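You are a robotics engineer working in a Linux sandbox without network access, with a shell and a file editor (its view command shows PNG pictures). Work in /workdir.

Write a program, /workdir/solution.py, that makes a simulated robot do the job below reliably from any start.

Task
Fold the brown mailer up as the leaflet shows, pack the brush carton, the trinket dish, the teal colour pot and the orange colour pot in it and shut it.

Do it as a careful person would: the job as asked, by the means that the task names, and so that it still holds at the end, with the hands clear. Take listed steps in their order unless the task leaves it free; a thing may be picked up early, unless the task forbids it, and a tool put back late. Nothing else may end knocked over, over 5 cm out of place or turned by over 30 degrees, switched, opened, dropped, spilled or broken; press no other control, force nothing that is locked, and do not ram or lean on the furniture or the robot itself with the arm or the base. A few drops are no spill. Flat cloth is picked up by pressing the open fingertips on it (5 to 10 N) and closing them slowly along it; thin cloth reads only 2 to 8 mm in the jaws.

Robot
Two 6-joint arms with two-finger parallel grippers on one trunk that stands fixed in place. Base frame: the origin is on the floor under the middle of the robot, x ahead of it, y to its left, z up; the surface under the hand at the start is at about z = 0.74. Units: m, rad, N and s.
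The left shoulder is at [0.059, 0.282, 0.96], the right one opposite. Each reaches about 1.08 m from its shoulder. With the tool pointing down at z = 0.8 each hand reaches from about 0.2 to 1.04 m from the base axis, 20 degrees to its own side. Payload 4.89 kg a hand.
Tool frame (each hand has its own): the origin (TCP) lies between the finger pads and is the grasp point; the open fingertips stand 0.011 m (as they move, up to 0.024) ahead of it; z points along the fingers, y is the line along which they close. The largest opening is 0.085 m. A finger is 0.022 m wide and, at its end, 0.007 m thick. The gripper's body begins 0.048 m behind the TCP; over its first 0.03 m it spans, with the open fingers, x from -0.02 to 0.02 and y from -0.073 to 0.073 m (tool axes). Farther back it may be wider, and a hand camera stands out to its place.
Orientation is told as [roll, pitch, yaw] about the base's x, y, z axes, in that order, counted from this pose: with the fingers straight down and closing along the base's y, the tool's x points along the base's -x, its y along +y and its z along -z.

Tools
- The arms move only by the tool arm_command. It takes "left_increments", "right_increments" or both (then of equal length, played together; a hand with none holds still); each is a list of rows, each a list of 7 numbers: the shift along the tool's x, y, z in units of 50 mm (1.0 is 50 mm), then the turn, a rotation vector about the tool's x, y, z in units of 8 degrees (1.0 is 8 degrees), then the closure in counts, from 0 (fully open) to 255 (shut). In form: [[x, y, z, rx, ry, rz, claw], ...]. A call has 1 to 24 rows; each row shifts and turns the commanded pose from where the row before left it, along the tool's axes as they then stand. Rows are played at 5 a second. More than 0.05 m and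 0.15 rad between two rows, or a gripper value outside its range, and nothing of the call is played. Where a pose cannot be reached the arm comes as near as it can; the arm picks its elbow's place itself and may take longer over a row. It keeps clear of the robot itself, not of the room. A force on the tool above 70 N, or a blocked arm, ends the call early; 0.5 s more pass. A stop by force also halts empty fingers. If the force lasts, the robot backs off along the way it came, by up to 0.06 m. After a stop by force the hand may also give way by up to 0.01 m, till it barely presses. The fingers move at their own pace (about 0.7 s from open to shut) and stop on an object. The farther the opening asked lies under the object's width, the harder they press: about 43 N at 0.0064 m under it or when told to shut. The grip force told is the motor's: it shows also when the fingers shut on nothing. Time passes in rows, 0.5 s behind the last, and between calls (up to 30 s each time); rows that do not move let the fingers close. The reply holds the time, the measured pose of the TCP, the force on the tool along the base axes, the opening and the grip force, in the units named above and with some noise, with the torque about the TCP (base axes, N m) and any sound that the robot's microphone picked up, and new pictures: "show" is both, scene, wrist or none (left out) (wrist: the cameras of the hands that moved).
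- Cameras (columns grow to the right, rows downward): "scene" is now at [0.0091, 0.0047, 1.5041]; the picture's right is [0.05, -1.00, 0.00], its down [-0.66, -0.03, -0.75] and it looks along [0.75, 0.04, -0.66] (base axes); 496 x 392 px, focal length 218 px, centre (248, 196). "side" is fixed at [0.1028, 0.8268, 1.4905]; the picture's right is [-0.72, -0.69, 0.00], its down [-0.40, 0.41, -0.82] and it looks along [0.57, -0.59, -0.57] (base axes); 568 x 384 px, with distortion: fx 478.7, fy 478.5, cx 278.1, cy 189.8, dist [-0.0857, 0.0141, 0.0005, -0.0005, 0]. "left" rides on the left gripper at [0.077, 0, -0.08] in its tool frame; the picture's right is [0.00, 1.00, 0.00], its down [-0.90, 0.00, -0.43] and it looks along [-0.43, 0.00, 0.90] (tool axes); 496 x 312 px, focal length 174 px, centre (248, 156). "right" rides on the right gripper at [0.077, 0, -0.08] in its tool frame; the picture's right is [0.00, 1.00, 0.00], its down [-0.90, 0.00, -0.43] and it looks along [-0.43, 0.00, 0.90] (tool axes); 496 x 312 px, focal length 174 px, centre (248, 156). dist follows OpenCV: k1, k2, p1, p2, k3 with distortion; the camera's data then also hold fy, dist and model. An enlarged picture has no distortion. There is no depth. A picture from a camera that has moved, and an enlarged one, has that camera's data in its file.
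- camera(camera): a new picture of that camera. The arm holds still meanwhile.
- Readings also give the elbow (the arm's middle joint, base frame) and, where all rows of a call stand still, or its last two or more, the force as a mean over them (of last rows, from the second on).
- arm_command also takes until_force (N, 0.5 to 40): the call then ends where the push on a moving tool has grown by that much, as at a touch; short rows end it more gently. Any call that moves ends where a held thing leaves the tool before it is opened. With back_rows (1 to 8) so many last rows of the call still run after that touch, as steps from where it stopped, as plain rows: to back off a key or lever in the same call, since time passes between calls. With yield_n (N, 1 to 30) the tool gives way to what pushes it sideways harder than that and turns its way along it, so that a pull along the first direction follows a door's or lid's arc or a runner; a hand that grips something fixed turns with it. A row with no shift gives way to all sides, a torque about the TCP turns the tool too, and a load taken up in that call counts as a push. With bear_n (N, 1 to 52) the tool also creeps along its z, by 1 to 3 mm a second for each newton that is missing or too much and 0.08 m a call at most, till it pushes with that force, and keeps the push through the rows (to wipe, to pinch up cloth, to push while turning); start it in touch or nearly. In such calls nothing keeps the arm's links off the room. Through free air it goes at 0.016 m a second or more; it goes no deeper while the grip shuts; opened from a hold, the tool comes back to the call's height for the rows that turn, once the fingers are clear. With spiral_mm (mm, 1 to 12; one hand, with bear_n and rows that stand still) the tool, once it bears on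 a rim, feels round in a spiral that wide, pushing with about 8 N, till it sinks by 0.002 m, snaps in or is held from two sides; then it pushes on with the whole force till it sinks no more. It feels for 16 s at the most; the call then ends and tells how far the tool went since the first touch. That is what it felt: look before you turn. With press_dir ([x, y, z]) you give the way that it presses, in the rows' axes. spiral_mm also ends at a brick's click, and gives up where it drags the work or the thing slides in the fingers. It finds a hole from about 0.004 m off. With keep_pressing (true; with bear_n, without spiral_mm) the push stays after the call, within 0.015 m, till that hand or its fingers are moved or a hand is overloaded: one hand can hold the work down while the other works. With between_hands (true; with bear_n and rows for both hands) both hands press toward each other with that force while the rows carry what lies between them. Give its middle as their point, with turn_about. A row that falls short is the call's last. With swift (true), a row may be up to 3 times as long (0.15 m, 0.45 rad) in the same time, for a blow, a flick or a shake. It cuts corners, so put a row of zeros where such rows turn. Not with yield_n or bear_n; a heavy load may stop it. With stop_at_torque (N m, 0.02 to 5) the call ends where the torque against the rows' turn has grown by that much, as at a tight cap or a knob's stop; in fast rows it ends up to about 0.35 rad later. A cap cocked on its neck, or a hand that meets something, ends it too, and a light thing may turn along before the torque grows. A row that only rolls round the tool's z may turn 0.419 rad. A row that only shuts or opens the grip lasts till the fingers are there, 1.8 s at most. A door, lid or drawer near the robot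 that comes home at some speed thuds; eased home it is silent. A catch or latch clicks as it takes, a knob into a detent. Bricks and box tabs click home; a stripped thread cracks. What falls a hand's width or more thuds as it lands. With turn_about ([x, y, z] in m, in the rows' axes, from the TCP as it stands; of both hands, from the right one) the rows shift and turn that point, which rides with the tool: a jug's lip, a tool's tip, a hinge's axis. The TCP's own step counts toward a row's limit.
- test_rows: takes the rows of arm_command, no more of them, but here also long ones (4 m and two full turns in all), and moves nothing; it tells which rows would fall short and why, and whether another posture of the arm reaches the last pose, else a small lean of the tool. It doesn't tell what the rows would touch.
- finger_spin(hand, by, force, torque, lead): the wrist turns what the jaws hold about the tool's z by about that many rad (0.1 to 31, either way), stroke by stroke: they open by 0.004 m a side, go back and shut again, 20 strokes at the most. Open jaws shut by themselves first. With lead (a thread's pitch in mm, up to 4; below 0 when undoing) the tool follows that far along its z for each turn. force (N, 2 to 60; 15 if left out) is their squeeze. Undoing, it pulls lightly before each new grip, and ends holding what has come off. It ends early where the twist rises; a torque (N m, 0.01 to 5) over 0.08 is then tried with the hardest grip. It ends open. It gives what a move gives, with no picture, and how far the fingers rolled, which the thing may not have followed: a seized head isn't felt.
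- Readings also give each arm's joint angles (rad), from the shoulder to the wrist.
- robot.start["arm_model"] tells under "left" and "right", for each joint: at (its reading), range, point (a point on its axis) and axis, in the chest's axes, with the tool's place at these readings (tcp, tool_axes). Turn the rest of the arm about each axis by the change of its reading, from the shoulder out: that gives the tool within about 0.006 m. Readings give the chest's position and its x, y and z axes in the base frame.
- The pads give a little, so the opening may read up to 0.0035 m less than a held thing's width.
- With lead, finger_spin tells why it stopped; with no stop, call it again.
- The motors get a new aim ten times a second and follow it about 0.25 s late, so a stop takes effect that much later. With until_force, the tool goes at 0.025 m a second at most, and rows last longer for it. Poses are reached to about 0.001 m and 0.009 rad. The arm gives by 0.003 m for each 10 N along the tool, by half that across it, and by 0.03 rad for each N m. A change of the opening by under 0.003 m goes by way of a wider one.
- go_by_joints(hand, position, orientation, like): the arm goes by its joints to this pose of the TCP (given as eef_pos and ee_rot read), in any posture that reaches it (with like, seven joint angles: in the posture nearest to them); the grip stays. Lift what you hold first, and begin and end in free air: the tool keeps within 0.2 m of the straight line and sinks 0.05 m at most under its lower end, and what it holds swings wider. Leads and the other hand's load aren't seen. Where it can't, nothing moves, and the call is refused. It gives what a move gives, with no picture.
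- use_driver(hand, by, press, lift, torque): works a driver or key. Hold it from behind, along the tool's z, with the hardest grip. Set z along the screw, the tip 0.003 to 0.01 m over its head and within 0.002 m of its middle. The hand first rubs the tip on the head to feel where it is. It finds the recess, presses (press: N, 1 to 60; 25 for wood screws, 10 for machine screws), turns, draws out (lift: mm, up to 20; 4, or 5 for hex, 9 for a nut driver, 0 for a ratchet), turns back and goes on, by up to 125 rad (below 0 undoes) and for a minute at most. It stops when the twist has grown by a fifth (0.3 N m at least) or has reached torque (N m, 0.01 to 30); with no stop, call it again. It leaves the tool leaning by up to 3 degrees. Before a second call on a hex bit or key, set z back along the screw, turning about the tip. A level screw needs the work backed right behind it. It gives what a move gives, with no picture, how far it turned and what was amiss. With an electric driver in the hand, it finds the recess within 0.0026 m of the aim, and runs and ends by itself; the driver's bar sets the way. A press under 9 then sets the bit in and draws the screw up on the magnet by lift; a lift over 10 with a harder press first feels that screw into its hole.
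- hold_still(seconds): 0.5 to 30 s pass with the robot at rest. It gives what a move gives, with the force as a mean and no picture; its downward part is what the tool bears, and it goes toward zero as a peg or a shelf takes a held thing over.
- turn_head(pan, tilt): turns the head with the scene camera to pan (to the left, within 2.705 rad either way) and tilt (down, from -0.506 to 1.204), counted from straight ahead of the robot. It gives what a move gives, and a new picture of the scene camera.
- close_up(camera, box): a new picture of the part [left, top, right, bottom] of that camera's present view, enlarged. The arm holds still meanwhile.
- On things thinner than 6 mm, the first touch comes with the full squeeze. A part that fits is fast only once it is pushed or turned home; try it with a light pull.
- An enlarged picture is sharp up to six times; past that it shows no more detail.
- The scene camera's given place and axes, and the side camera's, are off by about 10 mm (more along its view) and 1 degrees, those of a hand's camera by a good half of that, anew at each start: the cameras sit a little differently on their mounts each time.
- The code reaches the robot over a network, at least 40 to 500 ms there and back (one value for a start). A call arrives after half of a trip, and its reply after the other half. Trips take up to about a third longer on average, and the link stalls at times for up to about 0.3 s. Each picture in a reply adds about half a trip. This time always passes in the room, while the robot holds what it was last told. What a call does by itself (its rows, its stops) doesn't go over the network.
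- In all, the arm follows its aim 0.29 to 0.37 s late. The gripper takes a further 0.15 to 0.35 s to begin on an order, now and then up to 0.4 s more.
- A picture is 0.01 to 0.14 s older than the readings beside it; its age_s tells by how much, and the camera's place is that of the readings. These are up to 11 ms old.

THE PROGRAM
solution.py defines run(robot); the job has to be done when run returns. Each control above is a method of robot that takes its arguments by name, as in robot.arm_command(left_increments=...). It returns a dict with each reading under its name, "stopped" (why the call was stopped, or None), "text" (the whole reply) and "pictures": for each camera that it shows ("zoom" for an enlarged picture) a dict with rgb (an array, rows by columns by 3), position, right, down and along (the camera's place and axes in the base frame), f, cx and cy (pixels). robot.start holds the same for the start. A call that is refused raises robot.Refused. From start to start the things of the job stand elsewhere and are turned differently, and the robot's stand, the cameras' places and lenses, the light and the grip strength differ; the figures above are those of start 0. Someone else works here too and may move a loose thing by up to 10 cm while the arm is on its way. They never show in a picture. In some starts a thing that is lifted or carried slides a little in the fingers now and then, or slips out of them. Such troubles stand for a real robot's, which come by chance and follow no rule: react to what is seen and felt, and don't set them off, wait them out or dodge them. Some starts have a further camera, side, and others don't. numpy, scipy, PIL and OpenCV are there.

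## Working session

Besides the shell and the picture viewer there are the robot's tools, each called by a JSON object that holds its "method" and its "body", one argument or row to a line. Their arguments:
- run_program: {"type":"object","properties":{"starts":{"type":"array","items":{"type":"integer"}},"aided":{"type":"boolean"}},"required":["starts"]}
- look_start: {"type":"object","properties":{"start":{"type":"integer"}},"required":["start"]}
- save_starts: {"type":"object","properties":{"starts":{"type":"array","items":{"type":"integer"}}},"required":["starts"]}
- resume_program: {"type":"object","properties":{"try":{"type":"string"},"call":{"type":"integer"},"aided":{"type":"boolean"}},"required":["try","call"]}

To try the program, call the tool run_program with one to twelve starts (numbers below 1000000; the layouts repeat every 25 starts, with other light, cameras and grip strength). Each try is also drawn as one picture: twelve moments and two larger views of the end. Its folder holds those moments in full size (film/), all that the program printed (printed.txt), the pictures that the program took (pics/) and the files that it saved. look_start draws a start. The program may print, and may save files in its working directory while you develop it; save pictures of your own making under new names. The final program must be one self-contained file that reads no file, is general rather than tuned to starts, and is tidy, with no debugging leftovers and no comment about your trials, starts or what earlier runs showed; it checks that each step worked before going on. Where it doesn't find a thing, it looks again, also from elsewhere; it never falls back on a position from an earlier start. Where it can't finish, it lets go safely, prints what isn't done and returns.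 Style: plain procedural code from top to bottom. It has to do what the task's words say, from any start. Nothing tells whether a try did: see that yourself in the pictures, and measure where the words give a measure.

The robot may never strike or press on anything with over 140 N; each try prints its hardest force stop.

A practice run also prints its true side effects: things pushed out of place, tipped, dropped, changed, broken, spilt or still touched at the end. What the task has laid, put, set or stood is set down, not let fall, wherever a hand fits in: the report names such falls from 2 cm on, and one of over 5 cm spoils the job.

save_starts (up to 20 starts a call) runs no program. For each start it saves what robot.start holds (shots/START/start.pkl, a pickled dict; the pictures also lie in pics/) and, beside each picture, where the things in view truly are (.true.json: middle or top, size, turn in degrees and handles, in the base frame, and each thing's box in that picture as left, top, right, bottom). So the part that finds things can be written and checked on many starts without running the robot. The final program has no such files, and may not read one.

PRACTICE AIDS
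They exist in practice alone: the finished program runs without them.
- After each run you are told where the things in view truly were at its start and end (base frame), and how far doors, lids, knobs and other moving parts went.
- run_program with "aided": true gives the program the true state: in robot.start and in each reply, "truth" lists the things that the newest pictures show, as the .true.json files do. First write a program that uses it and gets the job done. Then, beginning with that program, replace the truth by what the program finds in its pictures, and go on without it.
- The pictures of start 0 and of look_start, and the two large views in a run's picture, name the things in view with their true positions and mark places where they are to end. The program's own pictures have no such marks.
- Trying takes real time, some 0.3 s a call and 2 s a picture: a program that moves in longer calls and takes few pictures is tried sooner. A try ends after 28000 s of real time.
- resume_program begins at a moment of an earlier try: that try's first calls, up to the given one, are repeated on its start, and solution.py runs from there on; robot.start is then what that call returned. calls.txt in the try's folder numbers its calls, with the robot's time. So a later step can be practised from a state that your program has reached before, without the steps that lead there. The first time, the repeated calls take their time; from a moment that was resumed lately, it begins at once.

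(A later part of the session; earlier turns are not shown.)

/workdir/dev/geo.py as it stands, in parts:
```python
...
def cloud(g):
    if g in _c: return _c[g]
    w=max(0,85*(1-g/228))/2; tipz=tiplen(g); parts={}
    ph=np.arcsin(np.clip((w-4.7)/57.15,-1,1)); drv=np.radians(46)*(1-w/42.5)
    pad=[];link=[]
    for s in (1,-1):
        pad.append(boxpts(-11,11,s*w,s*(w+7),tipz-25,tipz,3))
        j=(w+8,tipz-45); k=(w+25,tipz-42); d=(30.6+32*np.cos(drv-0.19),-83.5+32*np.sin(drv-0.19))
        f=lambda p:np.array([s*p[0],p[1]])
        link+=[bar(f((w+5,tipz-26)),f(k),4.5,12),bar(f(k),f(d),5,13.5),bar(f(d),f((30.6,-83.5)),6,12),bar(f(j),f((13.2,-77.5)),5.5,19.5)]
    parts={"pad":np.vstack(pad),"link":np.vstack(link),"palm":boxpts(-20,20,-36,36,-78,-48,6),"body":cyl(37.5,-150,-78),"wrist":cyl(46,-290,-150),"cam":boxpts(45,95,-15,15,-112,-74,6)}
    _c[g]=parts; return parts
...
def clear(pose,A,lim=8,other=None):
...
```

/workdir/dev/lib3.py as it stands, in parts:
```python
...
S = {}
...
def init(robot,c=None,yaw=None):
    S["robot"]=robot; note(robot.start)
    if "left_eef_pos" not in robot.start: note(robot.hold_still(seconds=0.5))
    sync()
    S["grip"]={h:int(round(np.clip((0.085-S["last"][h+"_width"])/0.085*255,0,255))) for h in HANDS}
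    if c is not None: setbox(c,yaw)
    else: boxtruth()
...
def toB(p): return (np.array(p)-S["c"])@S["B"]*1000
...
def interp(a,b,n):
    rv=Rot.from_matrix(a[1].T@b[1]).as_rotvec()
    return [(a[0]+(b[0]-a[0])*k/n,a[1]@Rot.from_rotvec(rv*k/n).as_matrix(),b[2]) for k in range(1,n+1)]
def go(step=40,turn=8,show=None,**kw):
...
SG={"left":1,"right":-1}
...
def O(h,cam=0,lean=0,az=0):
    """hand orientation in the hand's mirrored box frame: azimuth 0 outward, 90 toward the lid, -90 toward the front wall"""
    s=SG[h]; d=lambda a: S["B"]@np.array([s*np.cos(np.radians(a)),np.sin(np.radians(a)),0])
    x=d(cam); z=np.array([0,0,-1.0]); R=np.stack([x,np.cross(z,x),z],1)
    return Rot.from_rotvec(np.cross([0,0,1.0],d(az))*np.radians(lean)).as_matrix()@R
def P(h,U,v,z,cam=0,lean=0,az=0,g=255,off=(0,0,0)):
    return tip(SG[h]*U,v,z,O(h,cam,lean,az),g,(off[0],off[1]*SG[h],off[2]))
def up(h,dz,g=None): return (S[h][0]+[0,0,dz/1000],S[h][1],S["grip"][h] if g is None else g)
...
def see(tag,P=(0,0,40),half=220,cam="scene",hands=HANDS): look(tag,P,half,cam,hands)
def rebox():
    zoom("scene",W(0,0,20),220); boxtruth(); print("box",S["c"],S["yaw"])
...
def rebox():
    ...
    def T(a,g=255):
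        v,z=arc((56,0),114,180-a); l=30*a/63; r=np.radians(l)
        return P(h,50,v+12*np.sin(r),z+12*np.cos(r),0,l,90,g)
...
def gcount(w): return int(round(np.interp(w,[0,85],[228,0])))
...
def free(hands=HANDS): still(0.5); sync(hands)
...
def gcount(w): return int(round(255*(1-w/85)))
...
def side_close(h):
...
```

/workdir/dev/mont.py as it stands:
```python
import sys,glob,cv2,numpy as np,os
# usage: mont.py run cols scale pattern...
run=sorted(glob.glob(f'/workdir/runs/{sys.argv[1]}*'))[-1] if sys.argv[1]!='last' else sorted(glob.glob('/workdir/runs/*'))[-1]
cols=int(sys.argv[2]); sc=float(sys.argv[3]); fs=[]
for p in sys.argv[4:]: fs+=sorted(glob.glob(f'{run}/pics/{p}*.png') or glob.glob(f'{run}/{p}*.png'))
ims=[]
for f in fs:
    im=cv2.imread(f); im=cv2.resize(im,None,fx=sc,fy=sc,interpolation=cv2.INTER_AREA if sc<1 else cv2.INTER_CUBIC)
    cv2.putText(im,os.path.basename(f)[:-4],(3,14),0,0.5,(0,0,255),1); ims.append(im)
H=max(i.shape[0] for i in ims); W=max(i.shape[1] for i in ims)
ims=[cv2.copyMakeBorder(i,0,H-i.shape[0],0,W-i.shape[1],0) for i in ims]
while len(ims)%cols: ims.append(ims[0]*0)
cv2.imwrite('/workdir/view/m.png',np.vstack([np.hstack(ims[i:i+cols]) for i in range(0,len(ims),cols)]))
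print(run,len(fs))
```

{"method": "resume_program", "body": {
  "try": "026_start0",
  "call": 130,
  "aided": true
}}

```text
start 0: the program ran to its end; ended at 290 s after 45 calls; force stops 0; side effects: kit box is still touched; picture: runs/027_start0/film.png
truly, at the start (base frame, m): brown mailer middle [0.752, 0.048, 0.741], turned -94.0 degrees; brush carton middle [0.725, 0.344, 0.749], turned -128.0 degrees; brown mailer inside top [0.756, 0.048, 0.742], turned -94.0 degrees; trinket dish middle [0.946, 0.316, 0.75], turned -110.0 degrees; colour pot middle [0.817, -0.344, 0.75], turned -179.0 degrees; colour pot middle [0.821, -0.221, 0.75], turned -159.0 degrees; brown mailer left inner wall middle [0.764, 0.224, 0.741], turned to 0.0 degrees (shut 90.0, open 0.0); brown mailer left wall top middle [0.762, 0.195, 0.741], turned to 0.0 degrees (shut 90.0, open 0.0); brown mailer left front ear middle [0.679, 0.167, 0.741], turned to -0.0 degrees (shut 90.0, open 0.0); brown mailer left outer wall middle [0.76, 0.166, 0.741], turned to -0.0 degrees (shut 90.0, open 0.0); brass thumb nut middle [0.83, 0.415, 0.746], turned -90.0 degrees; brown mailer left back ear middle [0.841, 0.155, 0.741], turned to 0.0 degrees (shut 90.0, open 0.0); letter d block middle [0.68, 0.505, 0.76], turned 94.0 degrees; letter a block middle [0.74, 0.505, 0.76], turned -85.0 degrees; brown mailer right inner wall middle [0.739, -0.128, 0.741], turned to 0.0 degrees (shut 90.0, open 0.0); brown mailer right wall top middle [0.741, -0.099, 0.741], turned to 0.0 degrees (shut 90.0, open 0.0)
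truly, at the end (base frame, m): brown mailer middle [0.705, -0.001, 0.741], turned -89.0 degrees; brush carton middle [0.725, 0.344, 0.749], turned -128.0 degrees; brown mailer inside top [0.709, 0.0, 0.742], turned -89.0 degrees; trinket dish middle [0.946, 0.316, 0.75], turned -110.0 degrees; colour pot middle [0.817, -0.344, 0.75], turned -179.0 degrees; colour pot middle [0.821, -0.221, 0.75], turned -159.0 degrees; brown mailer left inner wall middle [0.703, 0.085, 0.769], turned to 89.8 degrees (shut 90.0, open 0.0); brown mailer left outer wall middle [0.703, 0.091, 0.768], turned to 89.5 degrees (shut 90.0, open 0.0); brown mailer front wall middle [0.647, -0.001, 0.768], turned to 85.8 degrees (shut 90.0, open 0.0); brown mailer left wall top middle [0.703, 0.088, 0.795], turned to 89.5 degrees (shut 90.0, open 0.0); brown mailer back wall middle [0.763, 0.0, 0.768], turned to 85.7 degrees (shut 90.0, open 0.0); brown mailer right inner wall middle [0.707, -0.112, 0.811], turned to 20.0 degrees (shut 90.0, open 0.0); brown mailer right wall top middle [0.707, -0.125, 0.785], turned to 48.2 degrees (shut 90.0, open 0.0); brown mailer right lid wing middle [0.77, -0.102, 0.852], turned to 0.1 degrees (shut 90.0, open 0.0); brown mailer lid middle [0.768, 0.001, 0.85], turned to 0.6 degrees (shut 90.0, open 0.0); brown mailer right outer wall middle [0.706, -0.109, 0.762], turned to 50.5 degrees (shut 90.0, open 0.0)
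truly, parts that move: brown mailer left inner wall turns from 90 (shut) to 0 (open) degrees: 0 at the start, 0 to 106.5 on the way, 89.8 at the end; brown mailer left wall top turns from 90 (shut) to 0 (open) degrees: 0 at the start, 0 to 95.5 on the way, 89.5 at the end; brown mailer left front ear turns from 90 (shut) to 0 (open) degrees: -0 at the start, -0 to 95.1 on the way, 89.5 at the end; brown mailer left outer wall turns from 90 (shut) to 0 (open) degrees: -0 at the start, -0 to 90.3 on the way, 89.5 at the end; brown mailer left back ear turns from 90 (shut) to 0 (open) degrees: 0 at the start, 0 to 89.8 on the way, 89.5 at the end; brown mailer right inner wall turns from 90 (shut) to 0 (open) degrees: 0 at the start, 0 to 43.8 on the way, 20 at the end; brown mailer right wall top turns from 90 (shut) to 0 (open) degrees: 0 at the start, 0 to 91.6 on the way, 48.2 at the end; brown mailer front wall turns from 90 (shut) to 0 (open) degrees: 85.7 at the start, 85.7 to 85.8 on the way, 85.8 at the end
, 0.781]
right_wrist_force: [1.4, 0.6, 1.0]
right_moment: [0.01, -0.01, -0.02]
right_width: 0.0
right_gripper_force: 35.0
right_joint angles: [0.298, 0.799, 0.0, 1.536, 2.499, 1.36, -0.48]
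right_elbow: [0.3504, -0.3225, 1.2543]
left joints allow a turn about the tool's z of: [1.745, -4.189]
chest position: [-0.0005, -0.0, 0.96]
chest axes: [[1.0, 0.0, 0.0004], [0.0, 1.0, 0.0001], [-0.0004, -0.0001, 1.0]]
head pan, tilt: [0.049, 0.724]
off t249.8 L[-88.2 -10.5 130.2] f[-0.5 -0.6 -0.2] R[24.6 -2.6  4.5] f[ 0.6 -0.   1.3] B=86 F=86 Lfe=90 Lid=1 Liw=90 Low=90 Lwg=1 Lwt=90 Rbe=92 Rfe=92 box[1.  1.5 1. ] 0 tilt0
box [703.9  -0.9] -88.9
pushed t263.8 L[-24.6  -1.6   3.8] f[-3.5 -6.4 25.5] R[212.7   0.4   1.3] f[12.2  1.3  0.3] B=86 F=86 Lbe=90 Lfe=90 Lid=1 Liw=90 Low=90 Lwt=90 Riw=1 Rwt=1
lift t268.6 L[-25.3  -1.4   3.9] f[-3.6 -5.9 25.6] R[191.8   0.7  41.3] f[4.8 0.6 4.7] B=86 F=86 Lbe=90 Lfe=90 Lid=1 Liw=90 Low=90 Lwt=90 Rbe=92 Riw=44 Rwt=10
let t270.1 L[-25.2  -1.4   3.9] f[-6.  -4.4 26.9] R[232.5   0.8  45.4] f[-0.  -0.2 -0.6] B=86 F=86 Lbe=90 Lfe=90 Lid=1 Liw=90 Low=90 Lwt=90 Rfe=92 Riw=18
over t277.8 L[-25.   -1.2   3.9] f[-4.2 -4.8 24.9] R[82.1 -9.9 66.1] f[0.4 0.6 1.1] B=86 F=86 Lbe=90 Lfe=90 Liw=90 Low=90 Lwt=90 Rfe=92 Riw=41 Row=91 Rwt=13
ridge t279.3 L[-25.   -1.1   3.9] f[-5.4 -4.2 25.5] R[87.8 -9.9 63. ] f[-0.4  0.7  2.9] B=86 F=86 Lbe=90 Lfe=90 Liw=90 Low=90 Lwt=90 Rfe=93 Riw=40 Row=91 Rwt=12
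press t280.7 L[-25.   -1.    3.9] f[-3.9 -3.2 25.6] R[88.1 -9.3 60.8] f[-0.  -1.9  5.9] B=86 F=86 Lbe=90 Lfe=90 Liw=90 Low=90 Lwt=90 Rfe=93 Riw=44 Row=91 Rwt=15
press t282.4 L[-25.   -1.    3.9] f[-3.2 -3.1 24.5] R[86.7 -9.2 60. ] f[-0.2 -1.4 11.8] B=86 F=86 Lbe=90 Lfe=90 Liw=90 Low=90 Lwt=90 Rfe=98 Riw=35 Row=91 Rwt=30 box[-0.9  1.1  1. ] -0 tilt0
press t284.0 L[-24.9  -1.    3.9] f[-3.4 -2.9 23.9] R[85.6 -9.1 57.3] f[-1.1 -2.3 12.4] B=86 F=86 Lfe=90 Liw=90 Low=90 Lwt=90 Rbe=92 Rfe=93 Riw=22 Row=89 Rwt=72 box[-0.9  1.1  1. ] -0 tilt0
press t285.7 L[-24.9  -0.9   3.9] f[-3.2 -2.9 25.8] R[85.9 -9.2 56.2] f[-0.5 -3.2 13.3] B=86 F=86 Lfe=90 Liw=90 Low=90 Lwt=90 Rbe=92 Rfe=93 Riw=22 Row=88 Rwt=87 box[-0.9  1.1  1. ] -0 tilt0
press t287.2 L[-24.9  -0.9   3.9] f[-2.4 -2.5 23.9] R[86.5 -9.  55.5] f[ 0.1 -2.3 18.3] B=86 F=86 Lfe=90 Liw=90 Low=90 Lwt=90 Rbe=92 Rfe=93 Riw=18 Row=88 Rwt=92 box[-0.9  1.1  1. ] -0 tilt0
free t290.0 L[-24.8  -0.8   3.9] f[-4.1 -4.3 26.1] R[168.9  -9.6  90.6] f[ 0.6 -0.1  0. ] B=86 F=86 Lbe=90 Lfe=90 Lid=1 Liw=90 Low=90 Lwt=90 Riw=20 Row=50
```

```bash
cd /workdir; cat runs/027_start0/printed.txt | head -70; tail -12 runs/027_start0/calls.txt
```

```text
9.54 times; it has an f, cx and cy of its own
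above t241.2 L[-87.7 -10.3  61.9] f[-0.8  1.  -0.5] R[24.6 -2.4  4.5] f[ 0.9 -0.9  2.4] B=86 F=86 Lbe=90 Lfe=90 Lid=1 Liw=100 Low=90 Lwg=1 Lwt=79 Rbe=92 Rfe=92 box[1.  1.5 1. ] 0 tilt0
press t243.1 L[-87.6 -10.5  57. ] f[-1.2  0.   0.2] R[24.6 -2.4  4.5] f[-0.1 -0.4  1.7] B=86 F=86 Lbe=90 Lfe=90 Lid=1 Liw=100 Low=90 Lwg=1 Lwt=79 Rbe=92 Rfe=92 box[1.  1.5 1. ] 0 tilt0
press t244.4 L[-87.3 -10.1  56. ] f[-0.1 -0.6  3.1] R[24.6 -2.4  4.5] f[0.4 0.7 1.5] B=86 F=86 Lbe=90 Lfe=90 Lid=1 Liw=92 Low=90 Lwg=1 Lwt=87 Rbe=92 Rfe=92 box[1.  1.5 1. ] 0 tilt0
  !! ['heard: click, click']
press t245.6 L[-87.2 -10.1  55.6] f[-0.7 -0.8  5.6] R[24.6 -2.4  4.5] f[-0.  -0.3  1.3] B=86 F=86 Lbe=90 Lfe=90 Lid=1 Liw=90 Low=90 Lwg=1 Lwt=90 Rbe=92 Rfe=92 box[1.  1.5 1. ] 0 tilt0
press t246.9 L[-86.9 -10.1  55.5] f[-0.7 -1.9 10.4] R[24.6 -2.4  4.5] f[-0.1  0.7  1.3] B=86 F=86 Lbe=90 Lfe=90 Lid=1 Liw=90 Low=90 Lwg=1 Lwt=90 Rbe=92 Rfe=92 box[1.  1.5 1. ] 0 tilt0
press t248.2 L[-86.7 -10.3  55.5] f[ 0.1 -3.6 14.5] R[24.6 -2.5  4.6] f[-0.6  1.4  1. ] B=86 F=86 Lbe=90 Lfe=90 Lid=1 Liw=90 Low=90 Lwg=1 Lwt=90 Rbe=92 Rfe=92 box[1.  1.5 1. ] 0 tilt0
time_s: 248.2
left_eef_pos: [0.691, 0.0865, 0.8194]
left_ee_rot: [0.006, 0.002, -1.562]
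left_wrist_force: [-3.6, -0.1, 14.5]
left_moment: [0.02, 0.08, -0.03]
left_width: 0.0002
left_gripper_force: 32.4
left_joint angles: [0.298, 0.71, 0.0, 1.461, 2.175, 1.574, -1.264]
left_elbow: [0.3255, 0.3322, 1.282]
right_eef_pos: [0.6981, -0.0305, 0.7677]
right_ee_rot: [0.112, -0.243, 0.781]
right_wrist_force: [1.4, 0.6, 1.0]
right_moment: [0.01, -0.01, -0.02]
right_width: 0.0
right_gripper_force: 35.0
right_joint angles: [0.298, 0.799, 0.0, 1.536, 2.499, 1.36, -0.48]
right_elbow: [0.3504, -0.3225, 1.2543]
left joints allow a turn about the tool's z of: [1.745, -4.189]
chest position: [-0.0005, -0.0, 0.96]
chest axes: [[1.0, 0.0, 0.0004], [0.0, 1.0, 0.0001], [-0.0004, -0.0001, 1.0]]
head pan, tilt: [0.049, 0.724]
off t249.8 L[-88.2 -10.5 130.2] f[-0.5 -0.6 -0.2] R[24.6 -2.6  4.5] f[ 0.6 -0.   1.3] B=86 F=86 Lfe=90 Lid=1 Liw=90 Low=90 Lwg=1 Lwt=90 Rbe=92 Rfe=92 box[1.  1.5 1. ] 0 tilt0
box [703.9  -0.9] -88.9
pushed t263.8 L[-24.6  -1.6   3.8] f[-3.5 -6.4 25.5] R[212.7   0.4   1.3] f[12.2  1.3  0.3] B=86 F=86 Lbe=90 Lfe=90 Lid=1 Liw=90 Low=90 Lwt=90 Riw=1 Rwt=1
lift t268.6 L[-25.3  -1.4   3.9] f[-3.6 -5.9 25.6] R[191.8   0.7  41.3] f[4.8 0.6 4.7] B=86 F=86 Lbe=90 Lfe=90 Lid=1 Liw=90 Low=90 Lwt=90 Rbe=92 Riw=44 Rwt=10
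let t270.1 L[-25.2  -1.4   3.9] f[-6.  -4.4 26.9] R[232.5   0.8  45.4] f[-0.  -0.2 -0.6] B=86 F=86 Lbe=90 Lfe=90 Lid=1 Liw=90 Low=90 Lwt=90 Rfe=92 Riw=18
over t277.8 L[-25.   -1.2   3.9] f[-4.2 -4.8 24.9] R[82.1 -9.9 66.1] f[0.4 0.6 1.1] B=86 F=86 Lbe=90 Lfe=90 Liw=90 Low=90 Lwt=90 Rfe=92 Riw=41 Row=91 Rwt=13
ridge t279.3 L[-25.   -1.1   3.9] f[-5.4 -4.2 25.5] R[87.8 -9.9 63. ] f[-0.4  0.7  2.9] B=86 F=86 Lbe=90 Lfe=90 Liw=90 Low=90 Lwt=90 Rfe=93 Riw=40 Row=91 Rwt=12
press t280.7 L[-25.   -1.    3.9] f[-3.9 -3.2 25.6] R[88.1 -9.3 60.8] f[-0.  -1.9  5.9] B=86 F=86 Lbe=90 Lfe=90 Liw=90 Low=90 Lwt=90 Rfe=93 Riw=44 Row=91 Rwt=15
press t282.4 L[-25.   -1.    3.9] f[-3.2 -3.1 24.5] R[86.7 -9.2 60. ] f[-0.2 -1.4 11.8] B=86 F=86 Lbe=90 Lfe=90 Liw=90 Low=90 Lwt=90 Rfe=98 Riw=35 Row=91 Rwt=30 box[-0.9  1.1  1. ] -0 tilt0
press t284.0 L[-24.9  -1.    3.9] f[-3.4 -2.9 23.9] R[85.6 -9.1 57.3] f[-1.1 -2.3 12.4] B=86 F=86 Lfe=90 Liw=90 Low=90 Lwt=90 Rbe=92 Rfe=93 Riw=22 Row=89 Rwt=72 box[-0.9  1.1  1. ] -0 tilt0
press t285.7 L[-24.9  -0.9   3.9] f[-3.2 -2.9 25.8] R[85.9 -9.2 56.2] f[-0.5 -3.2 13.3] B=86 F=86 Lfe=90 Liw=90 Low=90 Lwt=90 Rbe=92 Rfe=93 Riw=22 Row=88 Rwt=87 box[-0.9  1.1  1. ] -0 tilt0
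press t287.2 L[-24.9  -0.9   3.9] f[-2.4 -2.5 23.9] R[86.5 -9.  55.5] f[ 0.1 -2.3 18.3] B=86 F=86 Lfe=90 Liw=90 Low=90 Lwt=90 Rbe=92 Rfe=93 Riw=18 Row=88 Rwt=92 box[-0.9  1.1  1. ] -0 tilt0
free t290.0 L[-24.8  -0.8   3.9] f[-4.1 -4.3 26.1] R[168.9  -9.6  90.6] f[ 0.6 -0.1  0. ] B=86 F=86 Lbe=90 Lfe=90 Lid=1 Liw=90 Low=90 Lwt=90 Riw=20 Row=50
164 280.7 s arm_command
165 280.9 s close_up
166 282.4 s arm_command
167 282.6 s close_up
168 284.0 s arm_command
169 284.2 s close_up
170 285.7 s arm_command
171 285.9 s close_up
172 287.2 s arm_command
173 287.4 s close_up
174 290.0 s arm_command
175 290.2 s close_up
```

```bash
cd /workdir
cat >> dev/lib3.py <<'EOF'
def side_click(h):
    c=(SG[h]*90,0,40)
    go(**{h:[P(h,88.5,-10,90),P(h,88.5,-10,62)]}); go(**{h:P(h,88.5,-10,51)},step=2); see("click",c,120); go(**{h:P(h,88.5,-10,120)})
def wall_hold(h):
    Q=lambda d,g:(lambda p:(p[0]-p[1][:,2]*d/1000,p[1],g))(P(h,46,-58.5,36,0,25,-9))
    go(**{h:[Q(110,gcount(24)),Q(30,gcount(24)),Q(0,gcount(24))]}); go(**{h:Q(0,255)}); print("width",S["last"][h+"_width"])
def wall_let(h):
    p,R=S[h]; g=gcount(24); go(**{h:(p,R,g)}); go(**{h:[(p-R[:,2]*0.05,R,g),(p-R[:,2]*0.05+S["B"]@[SG[h]*0.08,-0.01,0.04],R,g)]})
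def wingpush(h,t,extra=0,r=36,z=88,v0=62):
    a=np.radians(t); e=np.array([np.cos(a),-np.sin(a)]); n=np.array([np.sin(a),np.cos(a)])
    az=np.interp(t,[-35,0,45,90,165],[35,25,3,-10,-30]); l=50
    R=S["B"].T@O(h,-90,l,az); m=np.array([n[0]*SG[h],n[1],0]); d=1+11*abs(m@R[:,0])+7*abs(m@R[:,1])+extra
    U,v=np.array([82.2,v0])+r*e+d*n
    return P(h,U,v,z,-90,l,az)
def wing(h,top=135):
    c=(SG[h]*60,50,100)
    a=wingpush(h,0,10); hi=(a[0]-a[1][:,2]*0.06,a[1],255)
    go(**{h:[P(h,210,40,150,-90,40,10),hi,a]})
    for t0,t1 in ((0,30),(30,70),(70,110),(110,top)):
        go(**{h:[wingpush(h,t) for t in np.linspace(t0,t1,6)]}); see(f"wing{t1}",c,170)
    b=wingpush(h,50,8)
    go(**{h:[wingpush(h,t) for t in np.linspace(top,60,6)]+[b,(b[0]-b[1][:,2]*0.06,b[1],255)]}); see("rel",c,170)
HINGE=np.array([59.8,55.3])
def ridge(th): a=np.radians(th); return HINGE+109.4*np.array([-np.sin(a),np.cos(a)])
def tuckgrip(h,th,tau,g=255,r=22,U=35):
    a=np.radians(th+tau); v,z=ridge(th)+r*np.array([-np.sin(a),np.cos(a)]); p=P(h,U,v,z,0,th+tau,-90)
    return (p[0],p[1],g)
def tuck(h):
    c=(0,40,130); g=gcount(40)
    go(**{h:[tuckgrip(h,-4,4,g,85),tuckgrip(h,-4,4,g)]}); go(**{h:tuckgrip(h,-4,4)}); print("width",S["last"][h+"_width"]); see("gripped",c,190)
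    go(**{h:[tuckgrip(h,np.interp(t,[0,95],[-4,-12]),t) for t in np.linspace(5,50,7)]}); see("50",c,190)
    go(**{h:[tuckgrip(h,np.interp(t,[0,95],[-4,-12]),t) for t in np.linspace(56,95,7)]}); see("95",c,190)
    go(**{h:[tuckgrip(h,np.interp(t,[55,95],[-4,-12]),t) for t in np.linspace(88,55,6)]}); see("55",c,190)
    go(**{h:tuckgrip(h,-4,55,g)}); go(**{h:tuckgrip(h,-4,55,g,80)}); see("rel",c,190)
def straddle(h,th,tau,rt,rl,lean=None,U=0):
    """inner edge of the near fingertip on the tuck flap, of the far one on the lid"""
    a,b=np.radians(th+tau),np.radians(th); K=ridge(th)
    A=K+rt*np.array([-np.sin(a),np.cos(a)])+np.array([np.cos(a),np.sin(a)]); Bk=K+rl*np.array([np.sin(b),-np.cos(b)])+np.array([np.cos(b),np.sin(b)])
    d=Bk-A; w=np.hypot(*d); l=np.degrees(np.arctan2(d[1],d[0])) if lean is None else lean
    v,z=A+w/2*np.array([np.cos(np.radians(l)),np.sin(np.radians(l))])
    return P(h,U,v,z,0,l,-90,gcount(w))
EOF
python3 - <<'EOF'
s=open('/workdir/dev/geo.py').read()
s=s.replace("85*(1-g/228)","85*(1-g/255)").replace("j=(w+8,tipz-45); k=(w+25,tipz-42); d=(30.6+32*np.cos(drv-0.19),-83.5+32*np.sin(drv-0.19))","j=(w+7.5,tipz-44.5); k=(w+25.5,tipz-51); d=(30.6+31.8*np.cos(drv-0.13),-83.7+31.8*np.sin(drv-0.13))").replace("f((w+5,tipz-26))","f((w+4,tipz-20))")
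open('/workdir/dev/geo.py','w').write(s)
EOF
cat > /tmp/t.py <<'EOF'
exec(open('/workdir/dev/geo.py').read())
A=dict(F=86,B=86,fe=90,be=90,ow=90,wt=90,iw=90)
hp=P("right",46,-58.5,36,0,25,-9)
print("hold",clear(hp,dict(A,wg=70),12))
for t in (0,30,60,90,110,135,150): print(t,clear(wingpush("left",t),dict(A,Lwg=t),10,hp))
hp=P("left",46,-58.5,36,0,25,-9)
for th,t in ((-4,4),(-6,30),(-9,60),(-12,95),(-4,55)): print(th,t,clear(tuckgrip("right",th,t),dict(A,wg=70,Lid=th+4,Tk=t),10,hp))
for th,t,rt,rl,l in ((0,55,32,40,-10),(0,80,32,40,-10),(20,85,32,40,-10),(35,88,32,40,-10),(45,92,32,40,None),(55,100,32,40,None),(65,102,30,40,None),(70,100,26,40,None),(75,98,20,40,None)):
    p=straddle("right",th,t,rt,rl,l); print(th,t,toB(p[0]),p[2],clear(p,dict(A,wg=90,Lid=th+4,Tk=t),10))
EOF
python3 /tmp/t.py
```

```text
hold F/pad:-1 F/link:-1 Row/link:10 Riw/link:10
0 Lwg/pad:0 Lwg/link:4
30 Lwg/pad:-0 Lwg/link:7
60 Lwg/pad:-0
90 Lwg/pad:0
110 Lwg/pad:0
135 Lwg/pad:0
150 Lwg/pad:1
-4 4 Tk/pad:-1 Tk/link:-1
-6 30 Tk/pad:-1 Tk/link:-1
-9 60 Tk/pad:-1 Tk/link:-1
-12 95 Tk/pad:-1 Tk/link:-1
-4 55 Tk/pad:-1 Tk/link:-1
0 55 [ -0.   69.1 195.1] 60 Tk/pad:-1
0 80 [ -0.   59.6 184.8] 85 Tk/pad:0
20 85 [ -0.   21.5 164.9] 91 Tk/pad:0
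35 88 [ -0.   -0.6 142.8] 95 Lid/pad:5 Tk/pad:-0
45 92 [ -0.  -12.5 127.2] 100 Lid/pad:-0 Tk/pad:-0
55 100 [  0.  -23.1 112.9] 110 Lid/pad:0 Tk/pad:0 Tk/link:10
65 102 [  0.  -30.7  98.9] 116 Lid/pad:0 Tk/pad:0 Tk/link:9
70 100 [  0.  -32.7  93.7] 119 Lid/pad:0 Tk/pad:0 Tk/link:8
75 98 [  0.  -33.2  89.7] 124 F/pad:7 Lid/pad:0 Lid/link:7 Tk/pad:0 Tk/link:7
```

```bash
cd /workdir; grep -c "def straddle" dev/lib3.py; cat dev/lib3.py - > solution.py <<'EOF'
def run(robot):
    init(robot,(0.7045,-0.0005),-88.9)
    S["left"]=P("left",25,-2,4-13,-45,15,-20)[:2] if False else S["left"]
    h="right"
    side_close(h); side_click(h)
    go(left=up("left",130)); free(); rebox()
    go(left=P("left",210,-20,150,-90,20,0)); wall_hold("right")
    wing("left")
    wall_let("right"); wall_hold("left"); wing("right")
EOF
```

```text
1
```

{"method": "resume_program", "body": {
  "try": "027_start0",
  "call": 175,
  "aided": true
}}

```text
start 0: the program ran to its end; ended at 369 s after 55 calls; force stops 0; side effects: kit box front is still touched; picture: runs/028_start0/film.png
truly, at the start (base frame, m): brown mailer middle [0.752, 0.048, 0.741], turned -94.0 degrees; brush carton middle [0.725, 0.344, 0.749], turned -128.0 degrees; brown mailer inside top [0.756, 0.048, 0.742], turned -94.0 degrees; trinket dish middle [0.946, 0.316, 0.75], turned -110.0 degrees; colour pot middle [0.817, -0.344, 0.75], turned -179.0 degrees; colour pot middle [0.821, -0.221, 0.75], turned -159.0 degrees; brown mailer left inner wall middle [0.764, 0.224, 0.741], turned to 0.0 degrees (shut 90.0, open 0.0); brown mailer left wall top middle [0.762, 0.195, 0.741], turned to 0.0 degrees (shut 90.0, open 0.0); brown mailer left front ear middle [0.679, 0.167, 0.741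], turned to -0.0 degrees (shut 90.0, open 0.0); brown mailer left outer wall middle [0.76, 0.166, 0.741], turned to -0.0 degrees (shut 90.0, open 0.0); brass thumb nut middle [0.83, 0.415, 0.746], turned -90.0 degrees; brown mailer left back ear middle [0.841, 0.155, 0.741], turned to 0.0 degrees (shut 90.0, open 0.0); letter d block middle [0.68, 0.505, 0.76], turned 94.0 degrees; letter a block middle [0.74, 0.505, 0.76], turned -85.0 degrees; brown mailer right inner wall middle [0.739, -0.128, 0.741], turned to 0.0 degrees (shut 90.0, open 0.0); brown mailer right wall top middle [0.741, -0.099, 0.741], turned to 0.0 degrees (shut 90.0, open 0.0)
truly, at the end (base frame, m): brown mailer middle [0.705, 0.0, 0.741], turned -88.0 degrees; brush carton middle [0.725, 0.344, 0.749], turned -128.0 degrees; brown mailer inside top [0.709, 0.0, 0.742], turned -88.0 degrees; trinket dish middle [0.946, 0.316, 0.75], turned -110.0 degrees; colour pot middle [0.817, -0.344, 0.75], turned -179.0 degrees; colour pot middle [0.821, -0.221, 0.75], turned -159.0 degrees; brown mailer left front ear middle [0.67, 0.088, 0.768], turned to 89.5 degrees (shut 90.0, open 0.0); brown mailer front wall middle [0.648, -0.002, 0.768], turned to 86.1 degrees (shut 90.0, open 0.0); brown mailer left wall top middle [0.703, 0.089, 0.795], turned to 89.4 degrees (shut 90.0, open 0.0); brown mailer left inner wall middle [0.703, 0.086, 0.769], turned to 89.8 degrees (shut 90.0, open 0.0); brown mailer left outer wall middle [0.703, 0.091, 0.768], turned to 89.5 degrees (shut 90.0, open 0.0); brown mailer right lid wing middle [0.753, -0.089, 0.853], turned to 66.0 degrees (shut 90.0, open 0.0); brown mailer left back ear middle [0.736, 0.09, 0.768], turned to 89.5 degrees (shut 90.0, open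 0.0); brown mailer left lid wing middle [0.749, 0.092, 0.853], turned to 65.0 degrees (shut 90.0, open 0.0); brown mailer back wall middle [0.763, 0.002, 0.768], turned to 85.9 degrees (shut 90.0, open 0.0); brown mailer right wall top middle [0.708, -0.089, 0.795], turned to 88.6 degrees (shut 90.0, open 0.0)
truly, parts that move: brown mailer left inner wall turns from 90 (shut) to 0 (open) degrees: 0 at the start, 0 to 100.1 on the way, 89.8 at the end; brown mailer left wall top turns from 90 (shut) to 0 (open) degrees: 0 at the start, 0 to 89.5 on the way, 89.4 at the end; brown mailer left front ear turns from 90 (shut) to 0 (open) degrees: -0 at the start, -0 to 89.8 on the way, 89.5 at the end; brown mailer left outer wall turns from 90 (shut) to 0 (open) degrees: -0 at the start, -0 to 90.3 on the way, 89.5 at the end; brown mailer left back ear turns from 90 (shut) to 0 (open) degrees: 0 at the start, 0 to 89.5 on the way, 89.5 at the end; brown mailer right inner wall turns from 90 (shut) to 0 (open) degrees: 0 at the start, 0 to 106.9 on the way, 90.6 at the end; brown mailer right wall top turns from 90 (shut) to 0 (open) degrees: 0 at the start, 0 to 100.2 on the way, 88.6 at the end; brown mailer front wall turns from 90 (shut) to 0 (open) degrees: 85.8 at the start, 85.8 to 86.1 on the way, 86.1 at the end
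iw=107 Row=90 Rwt=74
0.0062
close t306.5 L[-24.   -0.9   3.8] f[-1.9 -1.9 24.6] R[88.8  0.1 18.6] f[ 2.3 -2.2 11.8] B=86 F=86 Lfe=90 Liw=90 Low=90 Lwt=89 Rbe=90 Rfe=90 Riw=106 Row=90 Rwt=74
open t308.7 L[-23.9  -0.9   3.8] f[-2.2 -2.1 24.5] R[88.7 -0.5 16.9] f[-0.4 -0.2 -0.6] B=86 F=86 Lfe=90 Liw=90 Low=90 Lwt=89 Rbe=90 Rfe=90 Riw=100 Row=90 Rwt=79
off t311.8 L[-23.9  -0.8   3.8] f[-3.2 -2.2 26.2] R[ 70.5  -0.5 105.9] f[-0.  -0.3 -0.2] B=86 F=86 Lfe=90 Lid=1 Liw=90 Low=90 Lwt=89 Riw=100 Row=90 Rwt=79
  !! ['heard: click, click']
click t317.5 L[-23.7  -0.8   3.8] f[-2.5 -1.6 25.8] R[ 88.2 -10.4  55.7] f[-0.  -2.   9.2] B=86 F=86 Lfe=90 Liw=90 Low=90 Lwt=89 Rbe=90 Rfe=90 Riw=91 Row=90 Rwt=89
box [704.9  -1.1] -89.2
width 0.0022
wing30 t333.2 L[-120.4   54.    87.9] f[1.  1.5 0.1] R[ 47.3 -59.8  36.1] f[-0.1 -0.9 -0.2] F=86 Lfe=90 Liw=90 Low=90 Lwg=21 Lwt=89 Rbe=90 Rfe=90 Riw=91 Row=90 Rwt=89 box[-1.1 -1.8  1. ] 0 tilt0
wing70 t335.4 L[-104.9   30.8   87.9] f[-0.3  1.4 -0.4] R[ 47.4 -59.6  36.1] f[ 0.5 -1.2  0.1] F=86 Lfe=90 Liw=90 Low=90 Lwg=62 Lwt=89 Rbe=90 Rfe=90 Riw=91 Row=90 Rwt=89
wing110 t337.6 L[-78.8  25.3  87.8] f[-1.1  0.1  1. ] R[ 47.8 -59.4  36.1] f[ 1.3 -0.4  1.1] F=86 Lfe=90 Liw=90 Low=90 Lwg=101 Lwt=89 Rbe=90 Rfe=90 Riw=91 Row=90 Rwt=89
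wing135 t340.0 L[-65.8  28.8  87.5] f[-1.9 -1.4 -0.2] R[ 47.7 -59.4  36.2] f[ 1.4  0.2 -0.9] F=86 Lfe=90 Lid=1 Liw=90 Low=90 Lwg=126 Lwt=89 Rfe=90 Riw=91 Row=90 Rwt=89
rel t342.9 L[-167.4   47.7  125.1] f[-0.4 -0.1 -0.5] R[ 47.5 -59.4  36. ] f[0.4 0.2 0.1] B=86 F=86 Lwg=65 Lwt=89 Rbe=90 Rfe=90 Riw=91 Row=90 Rwt=89
width 0.0021
wing30 t358.2 L[-47.5 -58.7  34.8] f[ 0.9 -1.  -0.5] R[120.4  53.9  88.3] f[-0.2  1.7  0.3] F=86 Lfe=90 Liw=90 Low=90 Lwg=65 Lwt=89 Rbe=90 Riw=91 Row=90 Rwg=23 Rwt=89
wing70 t360.4 L[-47.7 -58.6  34.9] f[ 0.2 -1.4 -0.5] R[104.6  30.8  88.7] f[0.3 1.2 0.2] F=86 Lfe=90 Liw=90 Low=90 Lwt=89 Rbe=90 Rfe=90 Riw=91 Row=90 Rwg=61 Rwt=89
wing110 t362.9 L[-48.  -58.2  35.1] f[-0.6  0.3  0. ] R[78.7 24.8 88.4] f[ 1.  -0.3  0.4] F=86 Lfe=90 Liw=90 Low=90 Lwt=89 Rbe=90 Rfe=90 Riw=91 Row=90 Rwg=98 Rwt=89 box[-2.1  1.2  1. ] 1 tilt0
wing135 t366.0 L[-47.9 -58.2  35.2] f[-0.4 -0.5 -0.3] R[65.2 28.4 87.9] f[ 1.  -1.2  0.8] F=86 Lfe=90 Liw=90 Low=90 Lwt=89 Rbe=90 Rfe=90 Riw=91 Row=90 Rwg=123 Rwt=89 box[-2.1  1.2  1. ] 1 tilt0
rel t368.9 L[-47.5 -58.2  35.1] f[ 0.5  0.1 -0.5] R[166.   47.3 127. ] f[-0.5  0.6 -0.2] B=86 F=86 Lfe=90 Liw=90 Low=90 Lwg=65 Lwt=89 Rbe=90 Rwg=66 Rwt=89 box[-1.1  0.2  1. ] 1 tilt0
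```

```bash
cd /workdir; tail -1 runs/028_start0/calls.txt; cat dev/lib3.py - > solution.py <<'EOF'
def run(robot):
    init(robot,(0.7048,0.0002),-88.2); h="right"; c=(0,20,90)
    S["grip"]["left"]=255
    go(right=[P(h,170,20,260,0,10,0),P(h,35,50,270,0,0,0,gcount(40))])
    tuck(h)
    go(right=[P(h,0,0,260,0,20,-90,60),straddle(h,0,40,38,40,-10)]); see("over",c,190)
    wall_let("left")
    for a in ((0,55,32,40,-10),(0,80,32,40,-10),(20,85,32,40,-10),(35,88,32,40,-10),(45,92,32,40,None),(55,100,32,40,None),(65,102,30,40,None),(70,100,26,40,None),(75,98,20,40,None)):
        go(right=straddle(h,*a),step=10); see(str(a[:2]),c,190)
    go(right=up(h,60)); see("off",c,190)
EOF
```

```text
230 369.0 s close_up
```

{"method": "resume_program", "body": {
  "try": "028_start0",
  "call": 230,
  "aided": true
}}

```text
start 0: the program ran to its end; ended at 412 s after 39 calls; force stops 0; side effects: kit box flap is still touched; picture: runs/029_start0/film.png
truly, at the start (base frame, m): brown mailer middle [0.752, 0.048, 0.741], turned -94.0 degrees; brush carton middle [0.725, 0.344, 0.749], turned -128.0 degrees; brown mailer inside top [0.756, 0.048, 0.742], turned -94.0 degrees; trinket dish middle [0.946, 0.316, 0.75], turned -110.0 degrees; colour pot middle [0.817, -0.344, 0.75], turned -179.0 degrees; colour pot middle [0.821, -0.221, 0.75], turned -159.0 degrees; brown mailer left inner wall middle [0.764, 0.224, 0.741], turned to 0.0 degrees (shut 90.0, open 0.0); brown mailer left wall top middle [0.762, 0.195, 0.741], turned to 0.0 degrees (shut 90.0, open 0.0); brown mailer left front ear middle [0.679, 0.167, 0.741], turned to -0.0 degrees (shut 90.0, open 0.0); brown mailer left outer wall middle [0.76, 0.166, 0.741], turned to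 -0.0 degrees (shut 90.0, open 0.0); brass thumb nut middle [0.83, 0.415, 0.746], turned -90.0 degrees; brown mailer left back ear middle [0.841, 0.155, 0.741], turned to 0.0 degrees (shut 90.0, open 0.0); letter d block middle [0.68, 0.505, 0.76], turned 94.0 degrees; letter a block middle [0.74, 0.505, 0.76], turned -85.0 degrees; brown mailer right inner wall middle [0.739, -0.128, 0.741], turned to 0.0 degrees (shut 90.0, open 0.0); brown mailer right wall top middle [0.741, -0.099, 0.741], turned to 0.0 degrees (shut 90.0, open 0.0)
truly, at the end (base frame, m): brown mailer middle [0.653, -0.001, 0.742], turned -88.0 degrees; brush carton middle [0.725, 0.344, 0.749], turned -128.0 degrees; brown mailer inside top [0.657, -0.001, 0.743], turned -88.0 degrees; trinket dish middle [0.946, 0.316, 0.75], turned -110.0 degrees; colour pot middle [0.817, -0.344, 0.75], turned -179.0 degrees; colour pot middle [0.821, -0.221, 0.75], turned -159.0 degrees; brown mailer tuck flap middle [0.667, -0.001, 0.914], turned to 49.7 degrees (shut 90.0, open 0.0); brown mailer lid middle [0.698, 0.0, 0.849], turned to 10.7 degrees (shut 90.0, open 0.0); brown mailer left lid wing middle [0.677, 0.091, 0.847], turned to 64.1 degrees (shut 90.0, open 0.0); brown mailer right lid wing middle [0.683, -0.091, 0.847], turned to 64.5 degrees (shut 90.0, open 0.0); brown mailer left wall top middle [0.65, 0.088, 0.795], turned to 97.0 degrees (shut 90.0, open 0.0); brown mailer back wall middle [0.709, 0.001, 0.768], turned to 90.9 degrees (shut 90.0, open 0.0); brown mailer right wall top middle [0.657, -0.09, 0.795], turned to 97.1 degrees (shut 90.0, open 0.0); brown mailer left outer wall middle [0.65, 0.09, 0.769], turned to 89.5 degrees (shut 90.0, open 0.0); brown mailer left front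 ear middle [0.617, 0.086, 0.769], turned to 89.5 degrees (shut 90.0, open 0.0); brown mailer left inner wall middle [0.65, 0.085, 0.769], turned to 83.4 degrees (shut 90.0, open 0.0)
truly, parts that move: brown mailer left inner wall turns from 90 (shut) to 0 (open) degrees: 0 at the start, 0 to 89.8 on the way, 83.4 at the end; brown mailer left wall top turns from 90 (shut) to 0 (open) degrees: 0 at the start, 0 to 97.2 on the way, 97 at the end; brown mailer left front ear turns from 90 (shut) to 0 (open) degrees: -0 at the start, -0 to 89.5 on the way, 89.5 at the end; brown mailer left outer wall turns from 90 (shut) to 0 (open) degrees: -0 at the start, -0 to 89.5 on the way, 89.5 at the end; brown mailer left back ear turns from 90 (shut) to 0 (open) degrees: 0 at the start, 0 to 0 on the way, 0 at the end; brown mailer right inner wall turns from 90 (shut) to 0 (open) degrees: 0 at the start, 0 to 106.9 on the way, 83.1 at the end; brown mailer right wall top turns from 90 (shut) to 0 (open) degrees: 0 at the start, 0 to 100.2 on the way, 97.1 at the end; brown mailer front wall turns from 90 (shut) to 0 (open) degrees: 85.8 at the start, 85.8 to 86.1 on the way, 85.9 at the end
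.2 -57.5  35.1] f[-0.6 -0.5  0.8] R[ 34.5  50.  178. ] f[ 0.2 -0.3  4. ] B=86 F=86 Lfe=90 Lid=1 Liw=90 Low=90 Lwg=65 Lwt=89 Rfe=90 Rwg=66 Tk=55
rel t386.9 L[-47.  -57.4  35.1] f[ 0.5 -0.1  0.6] R[ 34.7   3.2 215.2] f[ 0.4 -0.4 -0.5] B=86 F=86 Lfe=90 Lid=1 Liw=90 Low=90 Lwg=65 Lwt=89 Rfe=90 Rwg=66 Tk=47
over t389.5 L[-46.9 -57.5  35.1] f[-0.2  0.1  0. ] R[ -0.6  72.2 187.8] f[-0.4  0.   0.4] B=86 F=86 Lfe=90 Lid=-1 Liw=90 Low=90 Lwg=65 Lwt=89 Rfe=90 Rwg=66 Tk=47
(0, 55) t394.7 L[-148.1  -70.3  121.6] f[-0.4 -0.1  0.9] R[ -0.1  65.9 176.7] f[ 0.6 -0.   0.4] B=86 Lfe=90 Lid=-1 Liw=90 Low=90 Lwg=65 Lwt=89 Rbe=90 Rwg=66 Rwt=89 Tk=47
(0, 80) t396.8 L[-148.1  -70.2  121.6] f[-0.6 -0.4 -0.1] R[  0.3  56.2 166. ] f[-0.2  0.1 -0.2] B=86 Lfe=90 Lid=-1 Liw=90 Low=90 Lwg=65 Lwt=89 Rbe=90 Rwg=66 Rwt=89 Tk=47
(20, 85) t399.5 L[-148.1  -70.2  121.6] f[-0.2  0.5 -0.5] R[ -0.1  18.4 146.1] f[-0.3 -0.2  0. ] B=86 Lfe=90 Lid=2 Liw=90 Low=90 Lwg=65 Lwt=89 Rbe=90 Rwg=66 Rwt=89 Tk=47 box[ -0.4 -18.8   1. ] 0 tilt0
(35, 88) t401.3 L[-148.1  -70.4  121.7] f[ 0.   0.  -0.3] R[  0.   -1.1 129.3] f[ 0.4  3.4 11.8] B=86 Lfe=90 Lid=3 Liw=90 Low=90 Lwg=65 Lwt=89 Rbe=90 Rwg=66 Rwt=89 Tk=49 box[ -0.9 -34.8   1. ] 0 tilt0
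(45, 92) t402.8 L[-148.1  -70.6  121.9] f[0.6 0.1 0.4] R[ -0.5  -7.5 121.2] f[ 0.4  8.7 23.8] B=91 F=86 Lfe=90 Liw=90 Low=90 Lwg=65 Lwt=89 Rwg=66 Rwt=89 Tk=60 box[ -0.9 -35.8   1. ] 0 tilt0
(55, 100) t404.2 L[-148.2  -71.2  122.1] f[-0.2 -0.3 -0.1] R[ -0.6 -16.5 113.8] f[ 3.8 -0.6 36.7] B=91 F=86 Lfe=90 Lid=8 Low=90 Lwg=65 Lwt=89 Riw=91 Rwg=66 Rwt=89 Tk=66 box[ -1.1 -41.8   1. ] 0 tilt0
(65, 102) t405.7 L[-148.1  -71.5  122.3] f[0.4 0.2 0. ] R[ -1.  -21.8 104.5] f[ 5.1 -4.4 44.1] B=91 F=86 Lfe=89 Lid=26 Liw=87 Lwg=64 Lwt=93 Riw=87 Rwg=65 Rwt=93 Tk=66 box[ -1.1 -40.8   7. ] 0 tilt7
(70, 100) t406.9 L[-148.2  -71.4  122.2] f[0.  0.4 0.5] R[ -1.1 -22.7  98.7] f[ 2.8 -3.3 43. ] B=91 F=86 Lid=28 Liw=84 Lwg=65 Lwt=97 Riw=83 Row=90 Rwg=66 Rwt=97 Tk=69 box[ -1.1 -40.8   7. ] 0 tilt7
(75, 98) t408.9 L[-148.2  -71.3  122.2] f[0.4 0.6 0.3] R[ -1.2 -23.3  93.4] f[ 2.4 -2.2 42.3] B=91 F=86 Lid=28 Liw=83 Lwg=64 Lwt=97 Riw=83 Row=90 Rwg=64 Rwt=97 Tk=72 box[ -1.1 -40.8   8. ] 0 tilt7
  stopped stopped in row 2 (right hand): the held thing left the tool; the commanded pose is now the measured one
off t411.8 L[-148.2  -70.5  121.7] f[-0.1 -0.   0.2] R[ -0.5 -27.9 123.5] f[ 0.1 -0.3  0.3] B=91 F=86 Lfe=90 Lid=11 Liw=83 Low=90 Lwg=64 Lwt=97 Rwg=64 Rwt=97 Tk=50 box[ -0.4 -51.8   2. ] 0 tilt1
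```

```bash
cd /workdir; cat runs/029_start0/printed.txt | head -8; cat runs/029_start0/calls.txt | tail -40 | tr '\n' ';'; python3 dev/mont.py 029 4 0.8 '*zoom'
```

```text
width 0.0018
gripped t376.6 L[-46.9 -57.5  34.8] f[0.1 0.  0.1] R[ 34.5  67.2 185.3] f[-0.2  0.1  0.1] B=86 F=86 Lfe=90 Lid=1 Liw=90 Low=90 Lwg=65 Lwt=89 Rfe=90 Rwg=66 Tk=3
50 t379.4 L[-47.  -57.3  34.9] f[ 0.4  0.8 -0.4] R[ 34.   60.2 179.8] f[-0.3 -0.4  0.7] B=86 F=86 Lfe=90 Lid=-3 Liw=90 Low=90 Lwg=65 Lwt=89 Rfe=90 Rwg=66 Tk=48
95 t381.8 L[-46.8 -57.3  34.9] f[-0.2  0.5  0.6] R[ 34.5  60.2 165. ] f[-0.4 -1.1  3.2] B=86 F=86 Lfe=90 Lid=-7 Liw=90 Low=90 Lwg=65 Lwt=89 Rwg=66 Rwt=89 Tk=94
55 t384.0 L[-47.2 -57.5  35.1] f[-0.6 -0.5  0.8] R[ 34.5  50.  178. ] f[ 0.2 -0.3  4. ] B=86 F=86 Lfe=90 Lid=1 Liw=90 Low=90 Lwg=65 Lwt=89 Rfe=90 Rwg=66 Tk=55
rel t386.9 L[-47.  -57.4  35.1] f[ 0.5 -0.1  0.6] R[ 34.7   3.2 215.2] f[ 0.4 -0.4 -0.5] B=86 F=86 Lfe=90 Lid=1 Liw=90 Low=90 Lwg=65 Lwt=89 Rfe=90 Rwg=66 Tk=47
over t389.5 L[-46.9 -57.5  35.1] f[-0.2  0.1  0. ] R[ -0.6  72.2 187.8] f[-0.4  0.   0.4] B=86 F=86 Lfe=90 Lid=-1 Liw=90 Low=90 Lwg=65 Lwt=89 Rfe=90 Rwg=66 Tk=47
(0, 55) t394.7 L[-148.1  -70.3  121.6] f[-0.4 -0.1  0.9] R[ -0.1  65.9 176.7] f[ 0.6 -0.   0.4] B=86 Lfe=90 Lid=-1 Liw=90 Low=90 Lwg=65 Lwt=89 Rbe=90 Rwg=66 Rwt=89 Tk=47
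230 369.0 s close_up;231 373.4 s arm_command;232 374.9 s arm_command;233 376.6 s arm_command;234 376.8 s camera;235 377.1 s close_up;236 379.4 s arm_command;237 379.5 s close_up;238 381.8 s arm_command;239 382.0 s close_up;240 384.0 s arm_command;241 384.2 s close_up;242 385.7 s arm_command;243 386.9 s arm_command;244 387.1 s close_up;245 389.5 s arm_command;246 389.7 s close_up;247 391.2 s arm_command;248 393.1 s arm_command;249 394.7 s arm_command;250 394.9 s close_up;251 396.8 s arm_command;252 397.0 s close_up;253 399.5 s arm_command;254 399.6 s close_up;255 401.3 s arm_command;256 401.5 s close_up;257 402.8 s arm_command;258 403.0 s close_up;259 404.2 s arm_command;260 404.4 s close_up;261 405.7 s arm_command;262 405.9 s close_up;263 406.9 s arm_command;264 407.1 s close_up;265 408.9 s arm_command;266 409.1 s close_up;267 410.6 s arm_command;268 411.8 s hold_still;269 412.0 s close_up;/workdir/runs/029_start0 17
```

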